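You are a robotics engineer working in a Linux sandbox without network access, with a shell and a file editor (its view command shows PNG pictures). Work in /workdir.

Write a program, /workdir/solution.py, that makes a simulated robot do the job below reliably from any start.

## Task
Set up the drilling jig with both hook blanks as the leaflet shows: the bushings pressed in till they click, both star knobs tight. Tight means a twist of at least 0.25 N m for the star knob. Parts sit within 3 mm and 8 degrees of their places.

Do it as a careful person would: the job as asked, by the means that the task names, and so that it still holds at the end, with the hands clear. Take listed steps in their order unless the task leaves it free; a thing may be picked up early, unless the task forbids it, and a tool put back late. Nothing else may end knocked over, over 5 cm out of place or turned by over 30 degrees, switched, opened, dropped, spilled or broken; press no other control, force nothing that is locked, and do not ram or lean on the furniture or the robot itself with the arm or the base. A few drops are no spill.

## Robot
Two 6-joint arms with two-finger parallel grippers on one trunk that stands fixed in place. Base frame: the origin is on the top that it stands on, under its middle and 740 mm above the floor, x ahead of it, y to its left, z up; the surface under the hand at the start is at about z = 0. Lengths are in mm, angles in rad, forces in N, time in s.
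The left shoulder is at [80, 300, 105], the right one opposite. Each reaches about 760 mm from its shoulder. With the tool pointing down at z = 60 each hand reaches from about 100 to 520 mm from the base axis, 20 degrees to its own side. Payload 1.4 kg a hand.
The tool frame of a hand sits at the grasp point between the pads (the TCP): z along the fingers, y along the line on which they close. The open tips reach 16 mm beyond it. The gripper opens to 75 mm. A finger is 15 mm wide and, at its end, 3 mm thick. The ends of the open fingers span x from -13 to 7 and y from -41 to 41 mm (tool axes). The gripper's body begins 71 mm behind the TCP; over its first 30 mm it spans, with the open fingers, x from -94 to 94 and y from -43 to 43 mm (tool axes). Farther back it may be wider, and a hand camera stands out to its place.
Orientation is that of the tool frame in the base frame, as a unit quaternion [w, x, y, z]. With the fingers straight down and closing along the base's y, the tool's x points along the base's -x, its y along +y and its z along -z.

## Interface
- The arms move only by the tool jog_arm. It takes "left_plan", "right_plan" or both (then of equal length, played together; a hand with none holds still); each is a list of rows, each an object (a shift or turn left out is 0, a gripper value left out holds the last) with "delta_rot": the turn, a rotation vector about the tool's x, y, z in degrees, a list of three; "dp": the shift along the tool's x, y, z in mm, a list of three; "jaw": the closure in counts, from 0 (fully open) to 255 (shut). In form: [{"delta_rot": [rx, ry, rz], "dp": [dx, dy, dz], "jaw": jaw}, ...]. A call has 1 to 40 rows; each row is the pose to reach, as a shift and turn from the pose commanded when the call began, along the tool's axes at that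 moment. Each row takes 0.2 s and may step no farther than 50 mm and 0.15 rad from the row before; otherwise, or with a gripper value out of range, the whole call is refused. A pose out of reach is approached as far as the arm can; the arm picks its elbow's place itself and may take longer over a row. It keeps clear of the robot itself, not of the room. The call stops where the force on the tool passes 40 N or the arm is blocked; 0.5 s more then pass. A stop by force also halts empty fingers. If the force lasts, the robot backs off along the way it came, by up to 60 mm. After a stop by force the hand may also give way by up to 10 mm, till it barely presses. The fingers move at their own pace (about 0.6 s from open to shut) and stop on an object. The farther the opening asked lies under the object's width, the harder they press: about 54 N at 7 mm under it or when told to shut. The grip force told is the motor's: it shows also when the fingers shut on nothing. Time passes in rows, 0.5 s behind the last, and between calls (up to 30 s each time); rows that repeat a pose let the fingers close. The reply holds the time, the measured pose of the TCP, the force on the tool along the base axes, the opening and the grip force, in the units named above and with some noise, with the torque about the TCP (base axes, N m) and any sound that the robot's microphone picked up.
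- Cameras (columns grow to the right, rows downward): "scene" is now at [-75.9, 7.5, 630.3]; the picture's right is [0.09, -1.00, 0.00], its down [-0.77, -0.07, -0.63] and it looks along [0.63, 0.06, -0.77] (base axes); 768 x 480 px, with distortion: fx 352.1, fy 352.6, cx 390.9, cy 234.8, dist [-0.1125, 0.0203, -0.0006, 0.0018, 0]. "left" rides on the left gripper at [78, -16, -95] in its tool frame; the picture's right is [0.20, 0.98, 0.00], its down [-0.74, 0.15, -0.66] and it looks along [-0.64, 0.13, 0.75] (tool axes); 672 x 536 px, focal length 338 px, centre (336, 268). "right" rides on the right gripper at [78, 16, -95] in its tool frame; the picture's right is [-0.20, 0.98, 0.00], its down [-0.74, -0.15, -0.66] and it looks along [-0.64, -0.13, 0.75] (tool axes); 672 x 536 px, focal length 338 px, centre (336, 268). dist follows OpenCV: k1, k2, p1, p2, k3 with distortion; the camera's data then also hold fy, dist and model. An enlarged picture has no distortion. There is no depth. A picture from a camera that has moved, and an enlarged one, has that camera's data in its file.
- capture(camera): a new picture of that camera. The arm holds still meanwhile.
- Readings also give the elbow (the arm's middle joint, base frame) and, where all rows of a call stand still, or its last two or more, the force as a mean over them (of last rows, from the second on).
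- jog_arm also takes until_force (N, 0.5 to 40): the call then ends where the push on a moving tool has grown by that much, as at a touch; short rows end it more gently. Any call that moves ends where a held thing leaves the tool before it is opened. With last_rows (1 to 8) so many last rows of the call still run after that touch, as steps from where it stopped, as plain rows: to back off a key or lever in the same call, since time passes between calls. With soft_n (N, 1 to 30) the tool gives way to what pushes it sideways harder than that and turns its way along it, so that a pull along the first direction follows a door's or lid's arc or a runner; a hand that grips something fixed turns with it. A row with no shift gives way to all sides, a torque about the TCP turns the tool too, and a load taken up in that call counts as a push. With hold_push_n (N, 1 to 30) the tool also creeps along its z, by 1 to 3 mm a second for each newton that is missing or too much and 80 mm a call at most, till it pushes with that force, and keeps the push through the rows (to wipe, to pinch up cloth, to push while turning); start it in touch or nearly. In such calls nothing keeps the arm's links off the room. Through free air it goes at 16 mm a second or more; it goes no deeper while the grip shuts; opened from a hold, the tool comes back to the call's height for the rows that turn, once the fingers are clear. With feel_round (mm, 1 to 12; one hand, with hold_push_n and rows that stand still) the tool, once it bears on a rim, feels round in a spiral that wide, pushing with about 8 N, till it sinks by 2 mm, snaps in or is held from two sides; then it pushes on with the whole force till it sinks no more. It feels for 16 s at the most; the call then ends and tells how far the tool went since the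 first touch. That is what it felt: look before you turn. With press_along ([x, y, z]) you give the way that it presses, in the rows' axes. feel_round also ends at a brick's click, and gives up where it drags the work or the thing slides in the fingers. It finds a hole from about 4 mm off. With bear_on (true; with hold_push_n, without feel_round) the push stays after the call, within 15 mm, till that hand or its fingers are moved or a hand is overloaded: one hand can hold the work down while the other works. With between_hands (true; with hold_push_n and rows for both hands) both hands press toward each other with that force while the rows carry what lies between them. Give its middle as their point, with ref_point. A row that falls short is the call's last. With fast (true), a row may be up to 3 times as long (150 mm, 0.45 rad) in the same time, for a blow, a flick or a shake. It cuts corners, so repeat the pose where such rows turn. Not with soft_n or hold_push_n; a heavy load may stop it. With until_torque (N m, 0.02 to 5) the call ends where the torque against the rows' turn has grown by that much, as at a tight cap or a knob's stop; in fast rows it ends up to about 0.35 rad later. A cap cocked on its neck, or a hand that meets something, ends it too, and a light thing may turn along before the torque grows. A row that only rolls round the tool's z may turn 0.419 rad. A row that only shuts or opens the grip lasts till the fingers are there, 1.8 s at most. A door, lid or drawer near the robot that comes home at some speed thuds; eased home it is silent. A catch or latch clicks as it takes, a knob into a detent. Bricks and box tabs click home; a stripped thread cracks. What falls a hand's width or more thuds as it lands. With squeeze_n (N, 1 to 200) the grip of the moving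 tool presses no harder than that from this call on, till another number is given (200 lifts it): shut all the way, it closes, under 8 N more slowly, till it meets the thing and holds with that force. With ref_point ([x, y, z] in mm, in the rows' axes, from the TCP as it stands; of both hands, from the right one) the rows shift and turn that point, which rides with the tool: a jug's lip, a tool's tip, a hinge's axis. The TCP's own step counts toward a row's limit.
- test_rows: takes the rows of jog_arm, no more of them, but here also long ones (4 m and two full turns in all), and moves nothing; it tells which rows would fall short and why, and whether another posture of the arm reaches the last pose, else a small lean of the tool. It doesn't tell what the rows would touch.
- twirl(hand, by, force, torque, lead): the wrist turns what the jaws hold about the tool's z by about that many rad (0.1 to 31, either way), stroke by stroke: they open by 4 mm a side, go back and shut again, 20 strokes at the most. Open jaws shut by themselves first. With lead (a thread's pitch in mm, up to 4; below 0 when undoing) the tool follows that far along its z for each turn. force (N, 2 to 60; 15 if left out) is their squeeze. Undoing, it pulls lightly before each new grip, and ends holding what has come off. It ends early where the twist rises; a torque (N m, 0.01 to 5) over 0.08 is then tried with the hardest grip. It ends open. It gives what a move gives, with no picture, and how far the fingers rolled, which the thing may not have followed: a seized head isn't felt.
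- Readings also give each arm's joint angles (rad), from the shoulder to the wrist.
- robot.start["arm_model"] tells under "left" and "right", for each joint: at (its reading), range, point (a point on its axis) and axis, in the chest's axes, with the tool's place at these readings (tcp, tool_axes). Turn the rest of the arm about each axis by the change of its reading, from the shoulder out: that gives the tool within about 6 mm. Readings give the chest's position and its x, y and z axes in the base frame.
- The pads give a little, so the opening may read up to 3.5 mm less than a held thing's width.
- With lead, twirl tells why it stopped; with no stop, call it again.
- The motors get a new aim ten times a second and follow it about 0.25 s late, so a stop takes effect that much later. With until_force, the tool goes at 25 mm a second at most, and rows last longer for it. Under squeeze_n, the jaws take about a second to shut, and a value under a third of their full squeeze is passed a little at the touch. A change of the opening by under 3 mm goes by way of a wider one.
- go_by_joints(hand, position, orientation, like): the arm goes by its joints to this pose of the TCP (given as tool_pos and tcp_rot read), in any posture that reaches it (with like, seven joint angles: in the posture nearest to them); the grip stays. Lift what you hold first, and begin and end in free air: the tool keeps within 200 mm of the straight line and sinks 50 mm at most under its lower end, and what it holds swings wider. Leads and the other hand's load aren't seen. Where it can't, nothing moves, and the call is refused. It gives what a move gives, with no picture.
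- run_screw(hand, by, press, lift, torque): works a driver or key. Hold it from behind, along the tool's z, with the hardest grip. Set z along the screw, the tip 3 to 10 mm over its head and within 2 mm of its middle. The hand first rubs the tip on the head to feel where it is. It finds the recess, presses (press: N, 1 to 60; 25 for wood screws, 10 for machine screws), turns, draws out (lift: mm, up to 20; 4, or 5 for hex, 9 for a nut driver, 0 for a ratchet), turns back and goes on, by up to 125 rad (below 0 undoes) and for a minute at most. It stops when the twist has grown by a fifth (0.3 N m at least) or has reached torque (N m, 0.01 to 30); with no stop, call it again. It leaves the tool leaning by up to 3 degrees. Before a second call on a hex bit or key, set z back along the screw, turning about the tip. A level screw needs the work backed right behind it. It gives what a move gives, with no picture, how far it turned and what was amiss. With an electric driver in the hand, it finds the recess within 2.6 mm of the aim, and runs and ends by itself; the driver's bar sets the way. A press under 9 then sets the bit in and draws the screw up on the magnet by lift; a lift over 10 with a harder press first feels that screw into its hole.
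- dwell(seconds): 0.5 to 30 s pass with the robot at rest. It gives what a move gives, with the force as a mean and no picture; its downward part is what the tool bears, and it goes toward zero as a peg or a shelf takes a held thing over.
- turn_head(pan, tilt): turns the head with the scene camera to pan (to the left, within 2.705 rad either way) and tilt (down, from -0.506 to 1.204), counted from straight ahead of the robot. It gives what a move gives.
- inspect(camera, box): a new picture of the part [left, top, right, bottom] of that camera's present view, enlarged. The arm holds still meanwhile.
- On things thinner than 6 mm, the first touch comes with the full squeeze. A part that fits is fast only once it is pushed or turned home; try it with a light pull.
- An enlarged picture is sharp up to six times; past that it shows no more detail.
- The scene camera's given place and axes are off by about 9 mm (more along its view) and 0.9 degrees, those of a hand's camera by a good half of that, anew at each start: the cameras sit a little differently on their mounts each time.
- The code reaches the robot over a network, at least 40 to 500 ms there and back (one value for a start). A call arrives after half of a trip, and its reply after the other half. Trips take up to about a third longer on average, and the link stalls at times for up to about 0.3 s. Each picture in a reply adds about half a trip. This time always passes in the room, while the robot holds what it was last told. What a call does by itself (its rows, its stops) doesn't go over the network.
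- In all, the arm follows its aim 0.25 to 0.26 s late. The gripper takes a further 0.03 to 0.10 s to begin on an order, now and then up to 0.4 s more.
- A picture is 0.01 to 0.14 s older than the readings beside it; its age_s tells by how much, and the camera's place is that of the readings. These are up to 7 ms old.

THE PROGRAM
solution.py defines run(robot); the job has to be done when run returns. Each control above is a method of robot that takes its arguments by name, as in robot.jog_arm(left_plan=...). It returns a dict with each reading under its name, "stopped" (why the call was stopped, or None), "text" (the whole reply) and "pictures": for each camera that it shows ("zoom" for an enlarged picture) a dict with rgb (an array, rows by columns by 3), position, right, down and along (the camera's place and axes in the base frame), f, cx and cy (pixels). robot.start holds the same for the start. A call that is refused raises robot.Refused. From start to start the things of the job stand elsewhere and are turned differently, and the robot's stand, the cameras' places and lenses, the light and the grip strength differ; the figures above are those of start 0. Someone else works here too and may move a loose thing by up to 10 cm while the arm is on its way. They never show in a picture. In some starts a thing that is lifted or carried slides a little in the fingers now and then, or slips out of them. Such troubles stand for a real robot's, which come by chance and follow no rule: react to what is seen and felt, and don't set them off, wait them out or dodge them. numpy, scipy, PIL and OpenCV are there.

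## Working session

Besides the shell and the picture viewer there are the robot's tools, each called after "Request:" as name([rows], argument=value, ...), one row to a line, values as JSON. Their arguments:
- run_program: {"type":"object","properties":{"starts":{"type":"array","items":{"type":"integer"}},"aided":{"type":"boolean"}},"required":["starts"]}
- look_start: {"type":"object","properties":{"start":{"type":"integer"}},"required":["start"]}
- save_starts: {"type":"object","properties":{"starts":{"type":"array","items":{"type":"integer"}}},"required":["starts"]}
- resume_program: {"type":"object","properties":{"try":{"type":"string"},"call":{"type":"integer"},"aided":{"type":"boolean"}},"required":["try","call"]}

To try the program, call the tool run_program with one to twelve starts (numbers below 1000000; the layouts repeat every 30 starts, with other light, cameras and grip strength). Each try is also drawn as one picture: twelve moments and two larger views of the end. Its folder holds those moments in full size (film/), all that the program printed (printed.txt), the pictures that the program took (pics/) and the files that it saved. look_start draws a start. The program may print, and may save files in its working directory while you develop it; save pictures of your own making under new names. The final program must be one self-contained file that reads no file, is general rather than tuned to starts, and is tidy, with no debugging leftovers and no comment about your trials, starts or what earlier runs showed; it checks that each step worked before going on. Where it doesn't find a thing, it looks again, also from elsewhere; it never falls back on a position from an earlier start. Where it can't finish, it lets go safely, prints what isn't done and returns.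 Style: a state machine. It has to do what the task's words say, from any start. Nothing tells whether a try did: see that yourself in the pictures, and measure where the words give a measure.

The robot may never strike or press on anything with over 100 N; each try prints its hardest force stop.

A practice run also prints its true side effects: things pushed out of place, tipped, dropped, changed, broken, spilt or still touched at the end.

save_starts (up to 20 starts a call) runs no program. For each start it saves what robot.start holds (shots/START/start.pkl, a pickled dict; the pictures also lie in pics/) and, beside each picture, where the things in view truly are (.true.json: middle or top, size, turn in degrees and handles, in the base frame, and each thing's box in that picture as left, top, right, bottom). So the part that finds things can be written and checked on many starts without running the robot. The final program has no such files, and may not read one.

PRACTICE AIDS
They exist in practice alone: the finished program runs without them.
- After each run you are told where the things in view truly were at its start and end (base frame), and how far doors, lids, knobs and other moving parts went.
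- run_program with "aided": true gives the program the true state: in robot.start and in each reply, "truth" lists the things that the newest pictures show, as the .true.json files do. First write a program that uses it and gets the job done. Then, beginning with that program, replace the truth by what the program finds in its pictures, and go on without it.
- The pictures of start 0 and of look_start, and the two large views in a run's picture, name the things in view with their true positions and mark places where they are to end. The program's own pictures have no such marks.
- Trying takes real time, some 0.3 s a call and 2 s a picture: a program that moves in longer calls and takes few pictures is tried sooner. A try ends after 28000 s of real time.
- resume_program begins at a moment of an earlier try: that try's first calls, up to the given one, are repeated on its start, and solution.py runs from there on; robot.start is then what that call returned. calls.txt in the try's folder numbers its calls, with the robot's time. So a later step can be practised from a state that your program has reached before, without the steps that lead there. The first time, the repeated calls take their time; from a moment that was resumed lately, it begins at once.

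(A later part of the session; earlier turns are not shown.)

```bash
cd /workdir; cat src/j_job.py
```

```text
# ---------------------------------------------------------------------------
# The job
# ---------------------------------------------------------------------------

State = enum.Enum('State', 'ORIENT SURVEY CHOOSE SEARCH EXAMINE APPROACH GRASP HAND_OVER CARRY SET_DOWN '
                           'INSERT CHECK PRESS RUN_DOWN TIGHTEN RECOVER GIVE_UP FINISH END')

PATIENCE = 14       # how often a state may come up within one step of the leaflet
HEAD_POSES = ((0.0, 0.86), (0.2, 0.8), (-0.2, 0.8), (0.0, 0.95))
SPIRALS = ((3.0, 3), (3.8, 4), (4.6, 5), (5.6, 6))     # radius and rounds
ASTRAY = 7.0        # a part this far beside its seat is aimed anew
TIGHT_TWIST = 0.55  # as read, which leaves room for the joints' friction in the reading


def vantage(arm, bearing, radius, height, spin):
    """A posture with the fingers down, given from the arm's pedestal."""
    foot = pose(arm.model.site[:3, 3] * (1, 1, 0))
    return arm.above(foot @ turn(Z, bearing) @ shift(radius, 0, height) @ turn(Z, spin) @ turn(Y, 180 * DEG), 0)


def screwed(knob, angle):
    """The displacement of a knob that is turned down its stud by an angle, or by each of many."""
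    spin = turn(Z, -angle)
    spin[..., Z, 3] = -LEAD * angle
    return pose(knob[:3, 3]) @ spin @ pose(-knob[:3, 3])


class Job:
    def __init__(self, robot):
        self.link, self.world = Link(robot), World()
        self.arms = [Arm(self.link, 'left', 1), Arm(self.link, 'right', -1)]
        self.sight = Sight(self.link, self.world, self.arms)
        self.seat = self.part = self.planner = self.transfer = self.arm = None
        self.oriented = False
        self.visits = Counter()

    def run(self, state=State.ORIENT):
        while state is not State.END:
            self.visits[state] += 1
            if self.visits[state] > PATIENCE:
                state = State.GIVE_UP
            try:
                state = getattr(self, state.name.lower())()
            except FAILURES as trouble:
                print(f'{state.name.lower()}: {trouble}')
                self.note_mishap(state)
                state = State.RECOVER

    # States

    def orient(self):
        """Find the board and the leaflet, and learn the errors of each arm."""
        for arm in self.arms:
            arm.follow([PARKED], jaw=FULL_OPENING)
        self.sight.locate_board(*HEAD_POSES[(self.visits[State.ORIENT] - 1) % len(HEAD_POSES)])
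        for arm in self.arms:
            outward = self.world.things['base'].pose[:3, 3] - arm.model.site[:3, 3]
            for spin in (40 * DEG, -40 * DEG):
                arm.travel(vantage(arm, math.atan2(outward[Y], outward[X]), 240, 150, spin * arm.side), self.world.terrain())
                if not arm.model.sightings:
                    self.sight.locate_fingers(arm)
                self.sight.look(arm)
            if not arm.model.sightings:
                raise Trouble(f'the {arm.name} camera does not show the board')
            self.park(arm)
        self.oriented = True
        return State.SURVEY

    def survey(self):
        """Look over the whole table for the loose parts."""
        self.use(None)
        self.sight.survey()
        return State.CHOOSE

    def choose(self):
        """Take the next seat of the leaflet, and a loose part and a grip for it.

        A pop is the sound of a bushing that leaves its catch, so the bushings then come up again.
        """
        if self.link.pops:
            self.link.pops = 0
            for seat in self.world.seats:
                if seat.kind is BUSHING:
                    seat.done = seat.fast = False
        self.seat = next((seat for seat in self.world.seats if not seat.done), None)
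        if not self.seat:
            return State.TIGHTEN
        if self.seat.part:
            return State.RUN_DOWN if self.seat.kind is KNOB else State.PRESS
        parts = self.world.loose(self.seat.kind)
        if not parts:
            return State.SEARCH
        if self.part not in parts:
            self.part = max(parts, key=lambda part: part.pose[Y, 3])
        self.planner = Planner(self.world, self.arms, self.part, self.seat)
        self.transfer = self.planner.transfer()
        return State.APPROACH if self.transfer else State.EXAMINE

    def search(self):
        """Look with the hands' cameras where the scene camera cannot see."""
        kind = self.seat.kind
        for radius, spins, bearings in ((190, (75, -75), (-35, 35)), (330, (0,), (-70, -35, 0, 35, 70))):
            for arm in self.arms[::-1]:
                self.use(arm)
                for bearing, spin in itertools.product(bearings, spins):
                    with contextlib.suppress(NoWay):
                        arm.travel(vantage(arm, bearing * DEG, radius, 190, spin * DEG), self.world.terrain())
                        self.sight.take_stock([self.sight.look(arm)], kind, arm)
                    if self.world.loose(kind):
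                        return State.CHOOSE
        print(f'No {kind.name} is to be seen.')
        return State.SURVEY if self.visits[State.SEARCH] < 3 else State.GIVE_UP

    def examine(self):
        """Look closely, each time from another side, at a part for which no grip has been found."""
        arm, tool = self.planner.pointing(self.part.pose[:3, 3], 110, FULL_OPENING, range(-45, 46, 15))
        arm.mishaps.append(tool)
        self.use(arm).travel(arm.solve(tool), self.world.terrain(), FULL_OPENING)
        self.sight.locate(arm, self.part)
        return State.CHOOSE

    def approach(self):
        """Hover over the part and locate it closely; the best grip may then be another."""
        part, earlier = self.part, self.transfer
        arm = self.use(earlier.arm)
        arm.travel(arm.above(earlier.pick, part.kind.clearance(part.pose) + 35), self.world.terrain(), earlier.opening)
        self.sight.locate(arm, part)
        if self.part_sits():
            return State.CHECK
        self.transfer = self.planner.transfer(earlier)
        if not self.transfer:
            return State.EXAMINE
        distance, angle = gap(self.transfer.pick, earlier.pick)
        same = self.transfer.arm is arm and self.transfer.opening == earlier.opening
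        return State.GRASP if same and distance < 20 and angle < 25 * DEG else State.APPROACH

    def grasp(self):
        """Go down to the part, shut the fingers on it and lift it."""
        arm, part = self.arm, self.part
        rise, on_part = part.kind.clearance(part.pose), inv(part.pose) @ self.transfer.pick
        arm.glide(withdrawn(self.transfer.pick, rise))
        slant = 0.2 if np.abs(part.pose[Z, :3]).max() > 0.9999 else 2
        if not self.sight.refit(arm, self.sight.close_up(arm, part), part, (2, 2, 0.3 + slant / 3, slant, slant, 2)):
            return State.APPROACH
        pick = part.pose @ on_part
        arm.settle(withdrawn(pick, rise), 3)
        if arm.glide(pick, pace=8, may_touch=True, until_force=14) and gap(arm.tool, pick)[0] > 4:
            raise Trouble(f'the fingers met something on their way to the {part.kind.name}')
        arm.settle(pick, 1.5)
        arm.set_jaw(0)
        if not self.grips_part():
            raise Trouble(f'the fingers shut to {arm.width:.1f} mm on the {part.kind.name}')
        arm.held, arm.hold = part, turn(Z, self.transfer.skew) @ inv(arm.tool) @ part.pose
        arm.rise(max(rise, self.depth_of_part()), pace=12)
        self.sight.check_hold(arm)
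        return State.HAND_OVER if self.transfer.goal is Goal.HAND else State.CARRY

    def hand_over(self):
        """Let the other hand take an overturned part by its face."""
        giver = self.arm
        offer, transfer = self.planner.meeting(giver)
        giver.travel(giver.solve(offer), self.terrain_for(giver))
        self.sight.check_hold(giver)
        taker, on_part = transfer.arm, inv(offer @ giver.hold) @ transfer.pick
        taker.travel(taker.solve(transfer.pick @ shift(z=-STAND_OFF)), self.terrain_for(taker), FULL_OPENING)
        try:
            self.take_over(giver, transfer, on_part)
        finally:
            self.draw_back(giver if self.arm is taker else taker)
        self.sight.check_hold(taker)
        return State.CARRY

    def carry(self):
        """Bring the part over its seat, or over the place where it is to be put down."""
        arm, final = self.arm, self.transfer.goal is Goal.SEAT
        goal = self.over_seat(self.seat.entry + 6) if final else shift(z=15) @ self.transfer.put
        arm.travel(arm.above(goal, 8), self.world.terrain(without=self.part))
        arm.glide(goal, pace=10)
        return State.INSERT if final else State.SET_DOWN

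    def set_down(self):
        """Put the part on the ground, to be taken up with another grip."""
        arm, part = self.arm, self.part
        self.sight.look(arm)
        self.sight.check_hold(arm)
        drop = self.planner.terrain.room(apply(part.pose, part.kind.shape.vertices), 0, 0)
        arm.glide(shift(z=-drop) @ arm.tool, pace=5, may_touch=True, until_force=8)
        self.let_go()
        return State.CHOOSE

    def insert(self):
        """Feel the part into the mouth of its seat, and push it down."""
        arm, seat, part = self.arm, self.seat, self.part
        clicks = self.link.clicks
        self.aim()
        if not (self.find_mouth() and self.slide_down()):
            arm.rise(max(seat.entry - self.misfit(part.pose)[1], 0) + 8, pace=6)
            if self.visits[State.INSERT] % 4 == 0:
                raise Trouble(f'the {seat.name} does not go in from this grip')
            return State.INSERT
        if part.kind is BUSHING:
            seat.fast = self.click_home(clicks, (10,))
        if part.kind is KNOB:
            self.start_thread()
        self.let_go()
        return State.CHECK

    def check(self):
        """See whether the part sits in its seat."""
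        arm, seat, part = self.arm, self.seat, self.part
        rest = seat.let_go if part.kind is KNOB else 0
        left_at, goal = part.pose, shift(z=rest) @ part.kind.nearest_twin(self.world.seat_pose(seat), part.pose)
        part.pose = goal
        view = self.sight.look(arm)
        self.locate_jig(view)
        # A blank's outline tells little of its height, but one that is too high would seem to lie aside.
        doubt = (2, 2, 0.3, 0.5, 0.5, 2) if part.kind is BLANK else (1.5, 1.5, 2.5, 2, 2, 2)
        seen = self.sight.refit(arm, view if part.kind.long else self.sight.close_up(arm, part), part, doubt)
        if not (seat.fast or seen and self.part_sits()):
            part.pose = part.pose if seen else left_at
            self.sight.locate(arm, part)
            if not self.part_sits():
                print(f'The {seat.name} is not in its place yet.')
                return State.CHOOSE
        above = self.misfit(part.pose)[1]
        part.pose = pose((*part.pose[:2, 3], goal[Z, 3])) @ turn(Z, heading(part.pose))
        seat.part = part
        # A bushing that stays flush under the fingertips' push has clicked unheard.
        presses = self.visits[State.PRESS]
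        if part.kind is KNOB or part.kind is BUSHING and not seat.fast and not (presses and above < min(presses, 2.5)):
            return State.CHOOSE
        return self.step_done()

    def press(self):
        """Push a bushing home with the shut fingertips."""
        seat, part = self.seat, self.seat.part
        self.part, self.planner = part, Planner(self.world, self.arms, part, seat)
        arm, tool = self.planner.pointing(part.pose[:3, 3] + UP * part.kind.size[Z] / 2, TIP, 0, range(-24, 25, 8))
        tool = tool @ shift(-1)
        self.use(arm).travel(arm.above(tool, 25), self.world.terrain(), 0)
        self.sight.look(arm)
        arm.glide(shift(z=6) @ tool, pace=8)
        arm.settle(shift(z=6) @ tool, 1)
        clicks = self.link.clicks
        seat.fast = self.click_home(clicks, (4, 10, 18, 28))
        arm.rise(30, pace=10)
        arm.set_jaw(FULL_OPENING / 2)
        seat.part = None
        return State.CHECK

    def run_down(self):
        """Screw a knob down to just over the bar, which would tip if only one knob bore on it."""
        self.wind(self.seat, max(self.height_of(self.seat) - 0.9, 0.2))
        return self.step_done() if self.height_of(self.seat) < 3.5 else State.RUN_DOWN

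    def tighten(self):
        """Tighten the knobs in turn, till neither gives any more."""
        knobs = [seat for seat in self.world.seats[::-1] if seat.kind is KNOB]
        self.seat = next((seat for seat in knobs if not seat.fast), None)
        if not self.seat:
            return State.FINISH
        angle, tight = self.wind(self.seat, max(self.height_of(self.seat), 0) + 2.5, home=True)
        if angle > 0.6:
            for seat in knobs:
                seat.fast = False
        self.seat.fast = tight and self.height_of(self.seat) < 2.5
        return State.CHOOSE

    def recover(self):
        """Get the hand clear, put down what it holds, and look at the table anew."""
        if not self.oriented:
            return State.ORIENT
        arm = self.arm
        if arm and arm.held and self.grips_part():
            self.use(arm).rise(max(self.depth_of_part(), 0), pace=8)
            self.transfer = self.planner.way_out(self.transfer)
            return State.CARRY
        if arm and arm.held:
            self.world.remove(arm.held)
            arm.held = None
        if arm:
            arm.set_jaw(min(max(arm.width + 12, 30), FULL_OPENING), may_touch=True)
            if arm.tool[Z, 3] < 110:
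                arm.rise(25, pace=8, may_touch=True)
        return State.SURVEY

    def give_up(self):
        """Lower what is held till it touches, let go and draw back."""
        arm = self.arm
        with contextlib.suppress(*FAILURES):
            if arm and arm.held:
                arm.glide(shift(z=-arm.held.kind.lowest(arm.held.pose)) @ arm.tool, pace=5, may_touch=True, until_force=10)
        with contextlib.suppress(*FAILURES):
            if arm and arm.held:
                self.let_go()
        return State.FINISH

    def finish(self):
        """Take the hands clear and report."""
        with contextlib.suppress(*FAILURES):
            self.use(None)
        undone = [f'the {seat.name} is not ' + ('in place' if not seat.part else 'tight' if seat.kind is KNOB else 'pressed home')
                  for seat in self.world.seats if not seat.done or seat.kind is KNOB and not seat.fast]
        print(f'Not done: {"; ".join(undone)}.' if undone else 'The jig is set up.')
        return State.END

    # Parts of the states

    def step_done(self):
        self.seat.done = True
        for record in (self.visits, self.sight.phantoms, *(arm.mishaps for arm in self.arms)):
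            record.clear()
        return State.CHOOSE

    def note_mishap(self, state):
        """Make the next try differ from the one that failed."""
        if self.transfer and state in (State.APPROACH, State.GRASP, State.HAND_OVER):
            self.transfer.arm.mishaps.append(self.transfer.pick)
        elif state in (State.CARRY, State.SET_DOWN, State.INSERT) and self.grips_part():
            self.arm.mishaps.append(self.transfer.put)
        elif state is State.EXAMINE:
            self.sight.forget(self.part)
        elif state is State.RUN_DOWN and self.visits[state] % 3 == 0:
            self.seat.part = None

    def terrain_for(self, arm):
        """All that an arm may meet, the other arm included unless it is parked."""
        others = [other.limb_bodies() for other in self.arms if other is not arm and not other.parked]
        return self.world.terrain(arm.held, *others)

    def park(self, arm):
        if not arm.parked:
            arm.travel(PARKED, self.terrain_for(arm), jaw=FULL_OPENING)

    def use(self, arm):
        """Only one arm works at a time."""
        for other in self.arms:
            if other is not arm:
                self.park(other)
        self.arm = arm
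        return arm

    def grips_part(self):
        return self.transfer.pinch.fits(self.arm.width)

    def depth_of_part(self):
        """How far the part has to rise to be clear of all that is round it."""
        return -self.planner.terrain.room(apply(self.part.pose, self.part.kind.bulk), 2, 8)

    def let_go(self):
        arm, part = self.arm, self.part
        arm.held = None
        arm.set_jaw(self.transfer.opening)
        arm.rise(part.kind.clearance(part.pose), pace=10)
        arm.follow([arm.above(arm.tool, 20)])

    def take_over(self, giver, transfer, on_part):
        """Steer the other hand onto the offered part and shut it."""
        taker, part = transfer.arm, self.part
        for back, doubt in ((STAND_OFF / 2, (7, 7, 7, 3, 3, 3)), (0, (2, 2, 2, 1.5, 1.5, 1.5))):
            if not self.sight.refit(taker, self.sight.capture(taker), part, doubt):
                raise Trouble(f'the {part.kind.name} is not seen in the other hand')
            taker.glide(part.pose @ on_part @ shift(z=1.5 - back), pace=8)
        taker.set_jaw(0)
        if not transfer.pinch.fits(taker.width):
            raise Trouble(f'the fingers shut to {taker.width:.1f} mm on the {part.kind.name}')
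        giver.held, taker.held, taker.hold = None, part, inv(taker.tool) @ part.pose
        self.arm, self.transfer = taker, replace(transfer, pick=transfer.put)

    def draw_back(self, arm):
        """Open a hand and take it away from the part that the other hand holds."""
        arm.set_jaw(FULL_OPENING, may_touch=True)
        ahead = apply(inv(arm.tool), self.part.pose[:3, 3])[Z]
        arm.glide(arm.tool @ shift(z=min(ahead - STAND_OFF, 0)), pace=15, may_touch=True)
        self.park(arm)

    def over_seat(self, height):
        """The tool's pose that holds the part so high over its seat."""
        goal = self.part.kind.nearest_twin(self.world.seat_pose(self.seat), self.transfer.put @ self.arm.hold)
        return shift(z=height) @ goal @ inv(self.arm.hold)

    def misfit(self, T):
        """By how much a pose of the part lies, at most, beside and over its seat."""
        kind = self.part.kind
        miss = apply(T, kind.bulk) - apply(kind.nearest_twin(self.world.seat_pose(self.seat), T), kind.bulk)
        return norm(miss[:, :2], axis=1).max(), miss[:, Z].max()

    def part_sits(self):
        """Whether the part lies in its seat, if only loosely."""
        return np.all(np.less(self.misfit(self.part.pose), self.seat.leeway))

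    def height_of(self, seat):
        return (seat.part.pose - self.world.seat_pose(seat))[Z, 3]

    def locate_jig(self, view):
        """The jig has some play in its cleats, and each part in the jig."""
        world, sideways = self.world, (0.7, 0.7, 0.02, 0.01, 0.01, 0.3)
        self.sight.refit(self.arm, view, world.things['base'], sideways, riders=world.seated())
        if self.seat.host != 'base':
            self.sight.refit(self.arm, view, world.host(self.seat), sideways)

    def aim(self):
        """Steer the part close over its seat."""
        arm, seat = self.arm, self.seat
        for _ in range(3):
            arm.jog(arm.spiral(arm.tool, *SPIRALS[0]), may_touch=True)
            self.locate_jig(self.sight.look(arm))
            self.sight.check_hold(arm)
            goal = self.over_seat(seat.entry + 5)
            distance, angle = gap(goal, arm.tool)
            if distance < 5 and angle * self.part.kind.radius < 3:
                break
            arm.glide(goal, pace=8)

    def find_mouth(self):
        """Circle on the rim with a light touch, aiming anew after each spiral. Tells whether the part has entered."""
        arm, seat = self.arm, self.seat
        centre = self.over_seat(seat.entry + 1.5)
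        for spiral in SPIRALS:
            arm.press(1.5, arm.spiral(centre, *spiral))
            borne = self.sight.borne_pose(arm)
            aside, above = self.misfit(borne)
            if aside > ASTRAY or above < seat.entry - 2.4:
                return aside <= ASTRAY
            move = self.part.kind.nearest_twin(self.world.seat_pose(seat), borne) @ inv(borne)
            middle = borne[:3, 3]
            centre = about(middle, UP * heading(move), (apply(move, middle) - middle) * (1, 1, 0)) @ arm.tool
        return False

    def slide_down(self):
        """Push the part on, wriggling it past whatever it catches on. Tells whether it is near its place."""
        arm, seat, stalls, stalled = self.arm, self.seat, 0, False
        while stalls < 3:
            height, swing = arm.tool[Z, 3], (2 + stalls) * DEG if seat.kind.long else 0
            arm.press(1.5 if stalled else 4, arm.spiral(arm.tool, 2 + 1.5 * stalls, 2 + stalls, swing))
            stalled = height - arm.tool[Z, 3] < 1.5
            stalls += stalled
            if self.misfit(self.part.pose)[1] < seat.let_go + 2.5 + 2 * stalls:
                break
        aside, above = self.misfit(self.sight.borne_pose(arm))
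        return aside < ASTRAY and above < min(seat.entry - 2.4, seat.let_go + 8)

    def click_home(self, clicks, forces):
        """Press ever harder till one more click is heard, then ease off. Tells whether it was heard."""
        arm = self.arm
        for force in forces:
            if self.link.clicks == clicks:
                arm.press(force, [arm.joints] * 6)
        arm.press(1.5, [arm.joints] * 5)
        return self.link.clicks > clicks

    def start_thread(self):
        """Give the held knob its first turn, as far as the wrist allows."""
        arm = self.arm
        postures = arm.solve(screwed(self.part.pose, np.arange(1, 13) * STROKE_STEP) @ arm.tool)
        arm.jog(postures[np.cumprod(arm.slack(postures) > 0.06) > 0], may_touch=True, until_torque=0.35)

    def wind(self, seat, depth, home=False):
        """Screw a knob down by a depth, or till it resists. Tells how far it turned, and if it was turned home."""
        knob, terrain = seat.part, self.world.terrain(without=seat.part)
        arm, stroke = plan_stroke(sorted(self.arms, key=lambda arm: arm is not self.arm), terrain, knob.pose)
        self.use(arm).travel(arm.above(knob.pose @ stroke[0], 35), self.world.terrain(), KNOB_OPENING)
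        self.locate_jig(self.sight.look(arm))
        knob.pose = pose((*self.world.seat_pose(seat)[:2, 3], knob.pose[Z, 3]), knob.pose[:3, :3])
        arm.glide(knob.pose @ stroke[0], pace=8)
        step = STROKE_STEP / 2 if home else STROKE_STEP
        wanted, turned, ended = depth / LEAD, 0.0, False
        for _ in range(40):
            arm.set_jaw(0)
            if not 30 < arm.width < 44:
                raise Trouble(f'the fingers shut to {arm.width:.1f} mm on the {seat.name}')
            angles = np.arange(0, min((len(stroke) - 2) * STROKE_STEP, wanted - turned) + step, step)
            tools = screwed(knob.pose, angles) @ arm.tool
            if arm.jog(arm.solve(tools[1:]), may_touch=True, until_torque=0.4):
                ended = not home or self.strain_knob(knob)
            angle = angles[np.argmin(gap(tools, arm.tool)[1])]
            knob.pose, turned = shift(z=-LEAD * angle) @ knob.pose, turned + angle
            arm.set_jaw(KNOB_OPENING, may_touch=True)
            if ended or turned > wanted - step:
                break
            arm.jog(arm.solve(knob.pose @ stroke[:round(angle / STROKE_STEP) + 1:2])[::-1], fast=True)
        arm.rise(35, pace=12)
        self.sight.look(arm)
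        if not self.sight.refit(arm, self.sight.close_up(arm, knob), knob, (0.7, 0.7, 2, 0.1, 0.1, 8), spins=KNOB.spins):
            raise Trouble(f'the {seat.name} is not seen on its stud')
        return turned, ended

    def strain_knob(self, knob):
        """Turn on by small steps, reading the twist at rest. Tells whether it has become tight."""
        arm = self.arm
        for _ in range(10):
            posture = arm.solve(screwed(knob.pose, 0.03) @ arm.tool)
            if arm.twist > TIGHT_TWIST or arm.slack(posture) < 0.02:
                break
            arm.jog([posture], may_touch=True)
        return arm.twist > TIGHT_TWIST


def run(robot):
    Job(robot).run()
```

```bash
cd /workdir; cat src/g_plan.py src/e_world.py
```

```text
# ---------------------------------------------------------------------------
# Planning: which arm takes a part by which grip, and where it is put down on
# the way if no single grip brings it to its seat
# ---------------------------------------------------------------------------

Goal = enum.Enum('Goal', 'SEAT GROUND HAND')
STAND_OFF = 70.0    # how far a hand keeps back from a part in the other hand, before and after its grip


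@dataclass
class Transfer:
    arm: Arm
    pinch: Pinch
    pick: np.ndarray    # poses of the tool
    put: np.ndarray
    goal: Goal
    skew: float = 0.0   # by how much the shutting fingers have to turn the part square

    @property
    def opening(self):
        return self.pinch.opening(self.skew)


class Planner:
    RELAY_COST = 12.0
    SKEWS = np.array([0, 15, -15, 30, -30]) * DEG

    def __init__(self, world, arms, part, seat):
        self.arms, self.part, self.kind = arms, part, part.kind
        self.terrain = world.terrain(without=part)
        self.trunk = np.array([thing.pose[:2, 3] for thing in world.things.values() if thing.shape in (POST, PEDESTAL)])
        self.tools = np.array([grip.tool for grip in self.kind.grips])
        self.costs = np.array([grip.cost for grip in self.kind.grips])
        fit = np.array([not grip.pinch.cost and -grip.tool[2, 2] > math.cos(31 * DEG) for grip in self.kind.grips])
        costs, self.puts = self.holds(shift(z=seat.let_go) @ world.seat_pose(seat), seat.entry + 6 - seat.let_go)
        self.onward = np.where(fit, costs, math.inf)
        self.final = np.isfinite(self.onward)
        self.has_relays, self.choices = False, 0

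    def holds(self, T, rise=None, skew=0.0):
        """For each arm and grip: what it costs to hold the part at T and a little higher, and the tool's pose."""
        rise = rise or self.kind.clearance(T)
        tools = (T @ self.kind.twins)[:, None] @ (self.tools @ turn(Z, skew))
        openings = np.array([grip.pinch.opening(skew) for grip in self.kind.grips])
        steep, askew = -tools[..., 2, 2], np.abs(tools[..., 2, 1])
        usable = (steep > 0.6) & ((openings < FULL_OPENING) | (skew == 0))
        upright = np.where(usable, self.costs + 9 * (1 - steep) + 12 * askew ** 2, math.inf)
        costs = np.array([upright] * len(self.arms))
        for arm, cost in zip(self.arms, costs):
            for opening in np.unique(openings):
                live = np.isfinite(cost) & (openings == opening)
                cost[live] += self.strain(arm, tools[live], rise, opening)
        twin, grips = costs.argmin(1), np.arange(len(self.tools))
        return costs.min(1), tools[twin, grips]

    def strain(self, arm, tools, rise, opening):
        q = arm.solve(tools)
        higher = arm.solve(shift(z=rise) @ tools)
        free, clear = (np.minimum(measure(q), measure(higher)) for measure in (arm.slack, arm.body_room))
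        cost = 3 * np.maximum(1 - free / 0.3, 0) ** 2 + 0.15 * np.maximum(NEAR_TRUNK - clear, 0) + 0.05 * np.abs(q[:, 5])
        cost[(free < 0.07) | (clear < 3)] = math.inf
        for mishap in arm.mishaps:
            distance, angle = gap(tools, mishap)
            cost += 8 * np.exp(-(distance / 40) ** 2 - (angle / (20 * DEG)) ** 2)
        for margins, penalty in ((TIGHT, math.inf), (EASY, 2.0)):
            live = np.isfinite(cost)
            cost[live] += np.where(arm.room(self.terrain, q[live], opening, margins) < 0, penalty, 0)
        return cost

    def strain_with_stand_off(self, arm, tools):
        strains = [self.strain(arm, tools.reshape(-1, 4, 4) @ shift(z=-back), 0, FULL_OPENING) for back in (0, STAND_OFF)]
        return np.max(strains, 0).reshape(tools.shape[:-2])

    def pointing(self, point, distance, opening, leans):
        """The arm and the pose of its tool that best point the fingers at a point from a distance."""
        leaned = turn(Y, math.pi + np.array(leans) * DEG) @ shift(z=-distance)
        tools = (pose(point) @ turn(Z, LEANS[::2])[:, None] @ leaned).reshape(-1, 4, 4)
        costs = np.array([self.strain(arm, tools, 25, opening) for arm in self.arms]) + 20 * (1 + tools[:, 2, 2])
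        if not np.isfinite(costs).any():
            raise NoWay(f'no hand can get over the {self.kind.name}')
        arm, best = np.unravel_index(costs.argmin(), costs.shape)
        return self.arms[arm], tools[best]

    def resting_places(self):
        """Poses on free, level ground, or on a free pair of rails, in which the part would stay."""
        kind, upright = self.kind, self.part.pose[2, 2] > 0.3
        for x, y in lattice((-200, -330), (100, 330), 55):
            for number, rest in enumerate(kind.rests[:1] if upright else kind.rests):
                for yaw in [0] if kind.round and number == 0 else range(0, 360, 30):
                    T = shift(x, y) @ turn(Z, yaw * DEG) @ rest
                    ground = self.terrain.height(apply(T, kind.bulk * (0.6 if kind.long else 1.2))).min()
                    if ground < BOARD_TOP + 1 and self.terrain.height(apply(T, kind.bulk), 18).max() < ground + 1:
                        yield shift(z=ground - kind.lowest(T)) @ T
        for y, yaw in itertools.product(RAILS_Y if kind.long else (), (0, 180)):
            T = shift(0, y, RAIL_TOP + kind.size[Z] / 2) @ turn(Z, yaw * DEG)
            if self.terrain.height(apply(T, kind.bulk), 8).max() < RAIL_TOP + 1:
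                yield T

    def disloyalty(self, arm, picks, earlier):
        """A cost for changing an earlier choice, which grows each time."""
        if not earlier:
            return 0.0
        return 2 * self.choices ** 2 * (np.minimum(gap(picks, earlier.pick)[1], 0.6) if arm is earlier.arm else 1)

    def exposure(self, places):
        """A cost for lying near the robot's trunk, where a part that gets moved may end out of reach."""
        return 0.06 * np.maximum(250 - norm(places[:, None, :2, 3] - self.trunk, axis=-1).min(1), 0)

    def add_relays(self):
        """Work back from the seat, through the resting places, to the cost of going on with each grip."""
        places = np.array([] if self.has_relays else list(self.resting_places()))
        self.has_relays = True
        if not len(places):
            return
        picks, tools = map(np.array, zip(*map(self.holds, places)))
        # A part that is let go a little askew still falls into its resting pose.
        index = np.arange(len(self.tools)).reshape(-1, len(LEANS))
        near = np.array([np.roll(index, steps, 1).ravel() for steps in (0, 1, -1, 2, -2)])
        options = picks[:, :, near] + np.array([0, 2, 2, 4, 4])[:, None]
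        puts, leaned = options.min(2), near[options.argmin(2), np.arange(len(self.tools))]
        for _ in range(3):
            remainders = (picks + self.onward).min((1, 2)) + self.exposure(places) + self.RELAY_COST
            totals = puts + remainders[:, None, None]
            for arm, grip in np.argwhere(totals.min(0) < self.onward):
                place = totals[:, arm, grip].argmin()
                self.onward[arm, grip], self.final[arm, grip] = totals[place, arm, grip], False
                self.puts[arm, grip] = tools[place, arm, leaned[place, arm, grip]]

    def transfer(self, earlier=None):
        """The best next transfer, if there is any. If it is for the hand that hovers, the robot has allowed it."""
        rise = shift(z=self.kind.clearance(self.part.pose))
        while (best := self.best_transfer(earlier)) and earlier and best.arm is earlier.arm:
            if all(best.arm.is_allowed(best.arm.solve(tool)) for tool in (best.pick, rise @ best.pick)):
                break
            best.arm.mishaps.append(best.pick)
        self.choices += 1
        return best

    def best_transfer(self, earlier):
        costs, picks = map(np.array, zip(*(self.holds(self.part.pose, skew=skew) for skew in self.SKEWS)))
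        costs += 55 * np.abs(self.SKEWS)[:, None, None]
        for number, arm in enumerate(self.arms):
            costs[:, number] += self.disloyalty(arm, picks[:, number], earlier)
        overturned = self.kind.long and self.part.pose[2, 2] < 0.7
        if not overturned and (costs + self.onward).min() > self.RELAY_COST + 2:
            self.add_relays()
        costs += [0 if grip.pinch.cost else math.inf for grip in self.kind.grips] if overturned else self.onward
        if not np.isfinite(costs).any():
            return None
        skew, arm, grip = best = np.unravel_index(costs.argmin(), costs.shape)
        transfer = replace(self.going_on(arm, grip, picks[best]), skew=self.SKEWS[skew])
        return replace(transfer, goal=Goal.HAND) if overturned else transfer

    def going_on(self, arm, grip, pick):
        """The transfer that begins with the arm and the grip of these numbers."""
        goal = Goal.SEAT if self.final[arm, grip] else Goal.GROUND
        return Transfer(self.arms[arm], self.kind.grips[grip].pinch, pick, self.puts[arm, grip], goal)

    def meeting(self, giver):
        """The tool's pose that offers the held part's face to the other hand, and that hand's transfer."""
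        taker = next(arm for arm in self.arms if arm is not giver)
        middle = pose((giver.model.site[:3, 3] + taker.model.site[:3, 3]) / 2)
        places = middle @ np.array([shift(*offset) for offset in lattice((180, -50, 100), (280, 50, 100), 50)])
        facings = turn(Z, np.arange(-45, 46, 15) * DEG) @ turn(X, giver.side * 90 * DEG)
        offers = ((places[:, None] @ facings)[:, :, None] @ turn(Z, LEANS[::2])).reshape(-1, 4, 4)
        costs = self.strain_with_stand_off(giver, offers @ inv(giver.hold))
        costs[self.terrain.room(apply(offers, self.kind.bulk[::7]), 20, 20) < 0] = math.inf
        offers, costs = offers[np.argsort(costs)[:300]], np.sort(costs)[:300]
        grips = np.flatnonzero((self.costs == 0) & (-self.tools[:, 2, 2] > 0.95))
        picks = (offers[:, None] @ self.kind.twins)[:, :, None] @ self.tools[grips]
        self.add_relays()
        costs = costs[:, None, None] + self.strain_with_stand_off(taker, picks) + self.onward[self.arms.index(taker), grips]
        if not np.isfinite(costs).any():
            raise NoWay(f'the hands cannot meet to turn the {self.kind.name} over')
        offer, _, grip = best = np.unravel_index(costs.argmin(), costs.shape)
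        return offers[offer] @ inv(giver.hold), self.going_on(self.arms.index(taker), grips[grip], picks[best])

    def way_out(self, transfer):
        """The transfer, changed so that it ends with the held part put down nearby, or where it came from."""
        arm, kind = transfer.arm, self.kind
        tools = np.array([T @ kind.twins @ inv(arm.hold) for T in self.resting_places()]).reshape(-1, 4, 4)
        tools = tools[tools[:, 2, 2] < -0.5]
        distance, angle = gap(tools, arm.tool)
        costs = self.strain(arm, shift(z=2) @ tools, 30, transfer.opening) + self.exposure(tools @ arm.hold) + distance / 100 + angle
        return replace(transfer, put=tools[costs.argmin()] if np.isfinite(costs).any() else transfer.pick, goal=Goal.GROUND)


STROKE_STEP = 7.5 * DEG
KNOB_OPENING = 54.0


def plan_stroke(arms, terrain, knob):
    """The arm and the grips, in the knob's frame, of the longest clockwise stroke. Earlier arms are preferred."""
    yaws = turn(Z, -np.arange(96) * STROKE_STEP)
    best, merit = None, 3
    for rank, arm in enumerate(arms):
        for grip in (grip for grip in KNOB.grips if grip.cost == 0 and -grip.tool[2, 2] > 0.9):
            q = arm.solve(knob @ yaws @ grip.tool)
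            free = (arm.slack(q) > 0.08) & (arm.room(terrain, q, KNOB_OPENING, EASY) > 0)
            for start, end in np.flatnonzero(np.diff(np.r_[0, free, 0])).reshape(-1, 2):
                worth = end - start - 8 * rank - 30 * abs(grip.tool[2, 0])
                if worth > merit:
                    best, merit = (arm, (yaws @ grip.tool)[start:end]), worth
    if not best:
        raise Trouble('no arm can turn the knob')
    return best

# ---------------------------------------------------------------------------
# What is where
# ---------------------------------------------------------------------------

class World:
    """The things in the room, as far as they are known."""

    def __init__(self):
        self.things = {}
        self.seats = leaflet_steps()
        for name, shape in (('table', TABLE), ('board', BOARD), ('fittings', FITTINGS)):
            self.add(name, shape, np.eye(4))
        self.add('base', BASE, BASE_PLACE)

    def add(self, name, shape, T, kind=None):
        self.things[name] = Thing(name, shape, T, kind)
        return self.things[name]

    def add_part(self, kind, T):
        name = next(name for k in range(99) if (name := f'{kind.name} {k}') not in self.things)
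        return self.add(name, kind.shape, T, kind)

    def remove(self, thing):
        del self.things[thing.name]

    def bodies(self, without=None):
        return {name: (thing.shape, thing.pose) for name, thing in self.things.items() if thing is not without}

    def seated(self):
        return [seat.part for seat in self.seats if seat.part]

    def loose(self, kind=None):
        return [thing for thing in self.things.values()
                if thing.kind and kind in (None, thing.kind) and thing not in self.seated()]

    def landmarks(self):
        return ['board', 'fittings', 'base', *(part.name for part in self.seated() if not part.kind.round)]

    def host(self, seat):
        return next((other.part for other in self.seats if other.name == seat.host), self.things['base'])

    def seat_pose(self, seat):
        return self.host(seat).pose @ seat.place

    def missing(self, kind):
        return len(self.loose(kind)) < sum(seat.kind is kind and not seat.part for seat in self.seats)

    def terrain(self, without=None, more=()):
        return Terrain({**self.bodies(without), **dict(more), 'surrounds': (SURROUNDS, np.eye(4))})


class Terrain:
    """The height of everything, as seen from far above."""

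    EYE, CELL = 20000.0, 2.0

    def __init__(self, bodies):
        picture = {'rgb': np.zeros((680, 440, 3)), 'f': self.EYE / self.CELL, 'cx': 240, 'cy': 340}
        self.view = View(picture, shift(z=self.EYE) @ turn(X, 180 * DEG))
        nearness = np.maximum(Drawing(self.view, bodies).nearness, 1 / self.EYE)
        self.maps = {0: (self.EYE - 1 / nearness.astype(float)).astype(np.float32)}

    def height(self, points, margin=0):
        """The highest ground within the margin of each point, sideways; the lowest for a margin below zero."""
        if margin not in self.maps:
            disc = cv2.getStructuringElement(cv2.MORPH_ELLIPSE, (2 * round(abs(margin) / self.CELL) + 1,) * 2)
            self.maps[margin] = (cv2.dilate if margin > 0 else cv2.erode)(self.maps[0], disc)
        scale = self.view.f / (self.EYE - points[..., 2])
        u = np.clip(points[..., 0] * scale + self.view.centre[0] + 0.5, 0, self.view.width - 1)
        v = np.clip(self.view.centre[1] + 0.5 - points[..., 1] * scale, 0, self.view.height - 1)
        return self.maps[margin][v.astype(int), u.astype(int)]

    def room(self, points, sideways, below):
        """By how much the lowest of the points clears the margins; below zero it does not."""
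        return (points[..., 2] - self.height(points, sideways)).min(-1) - below
```

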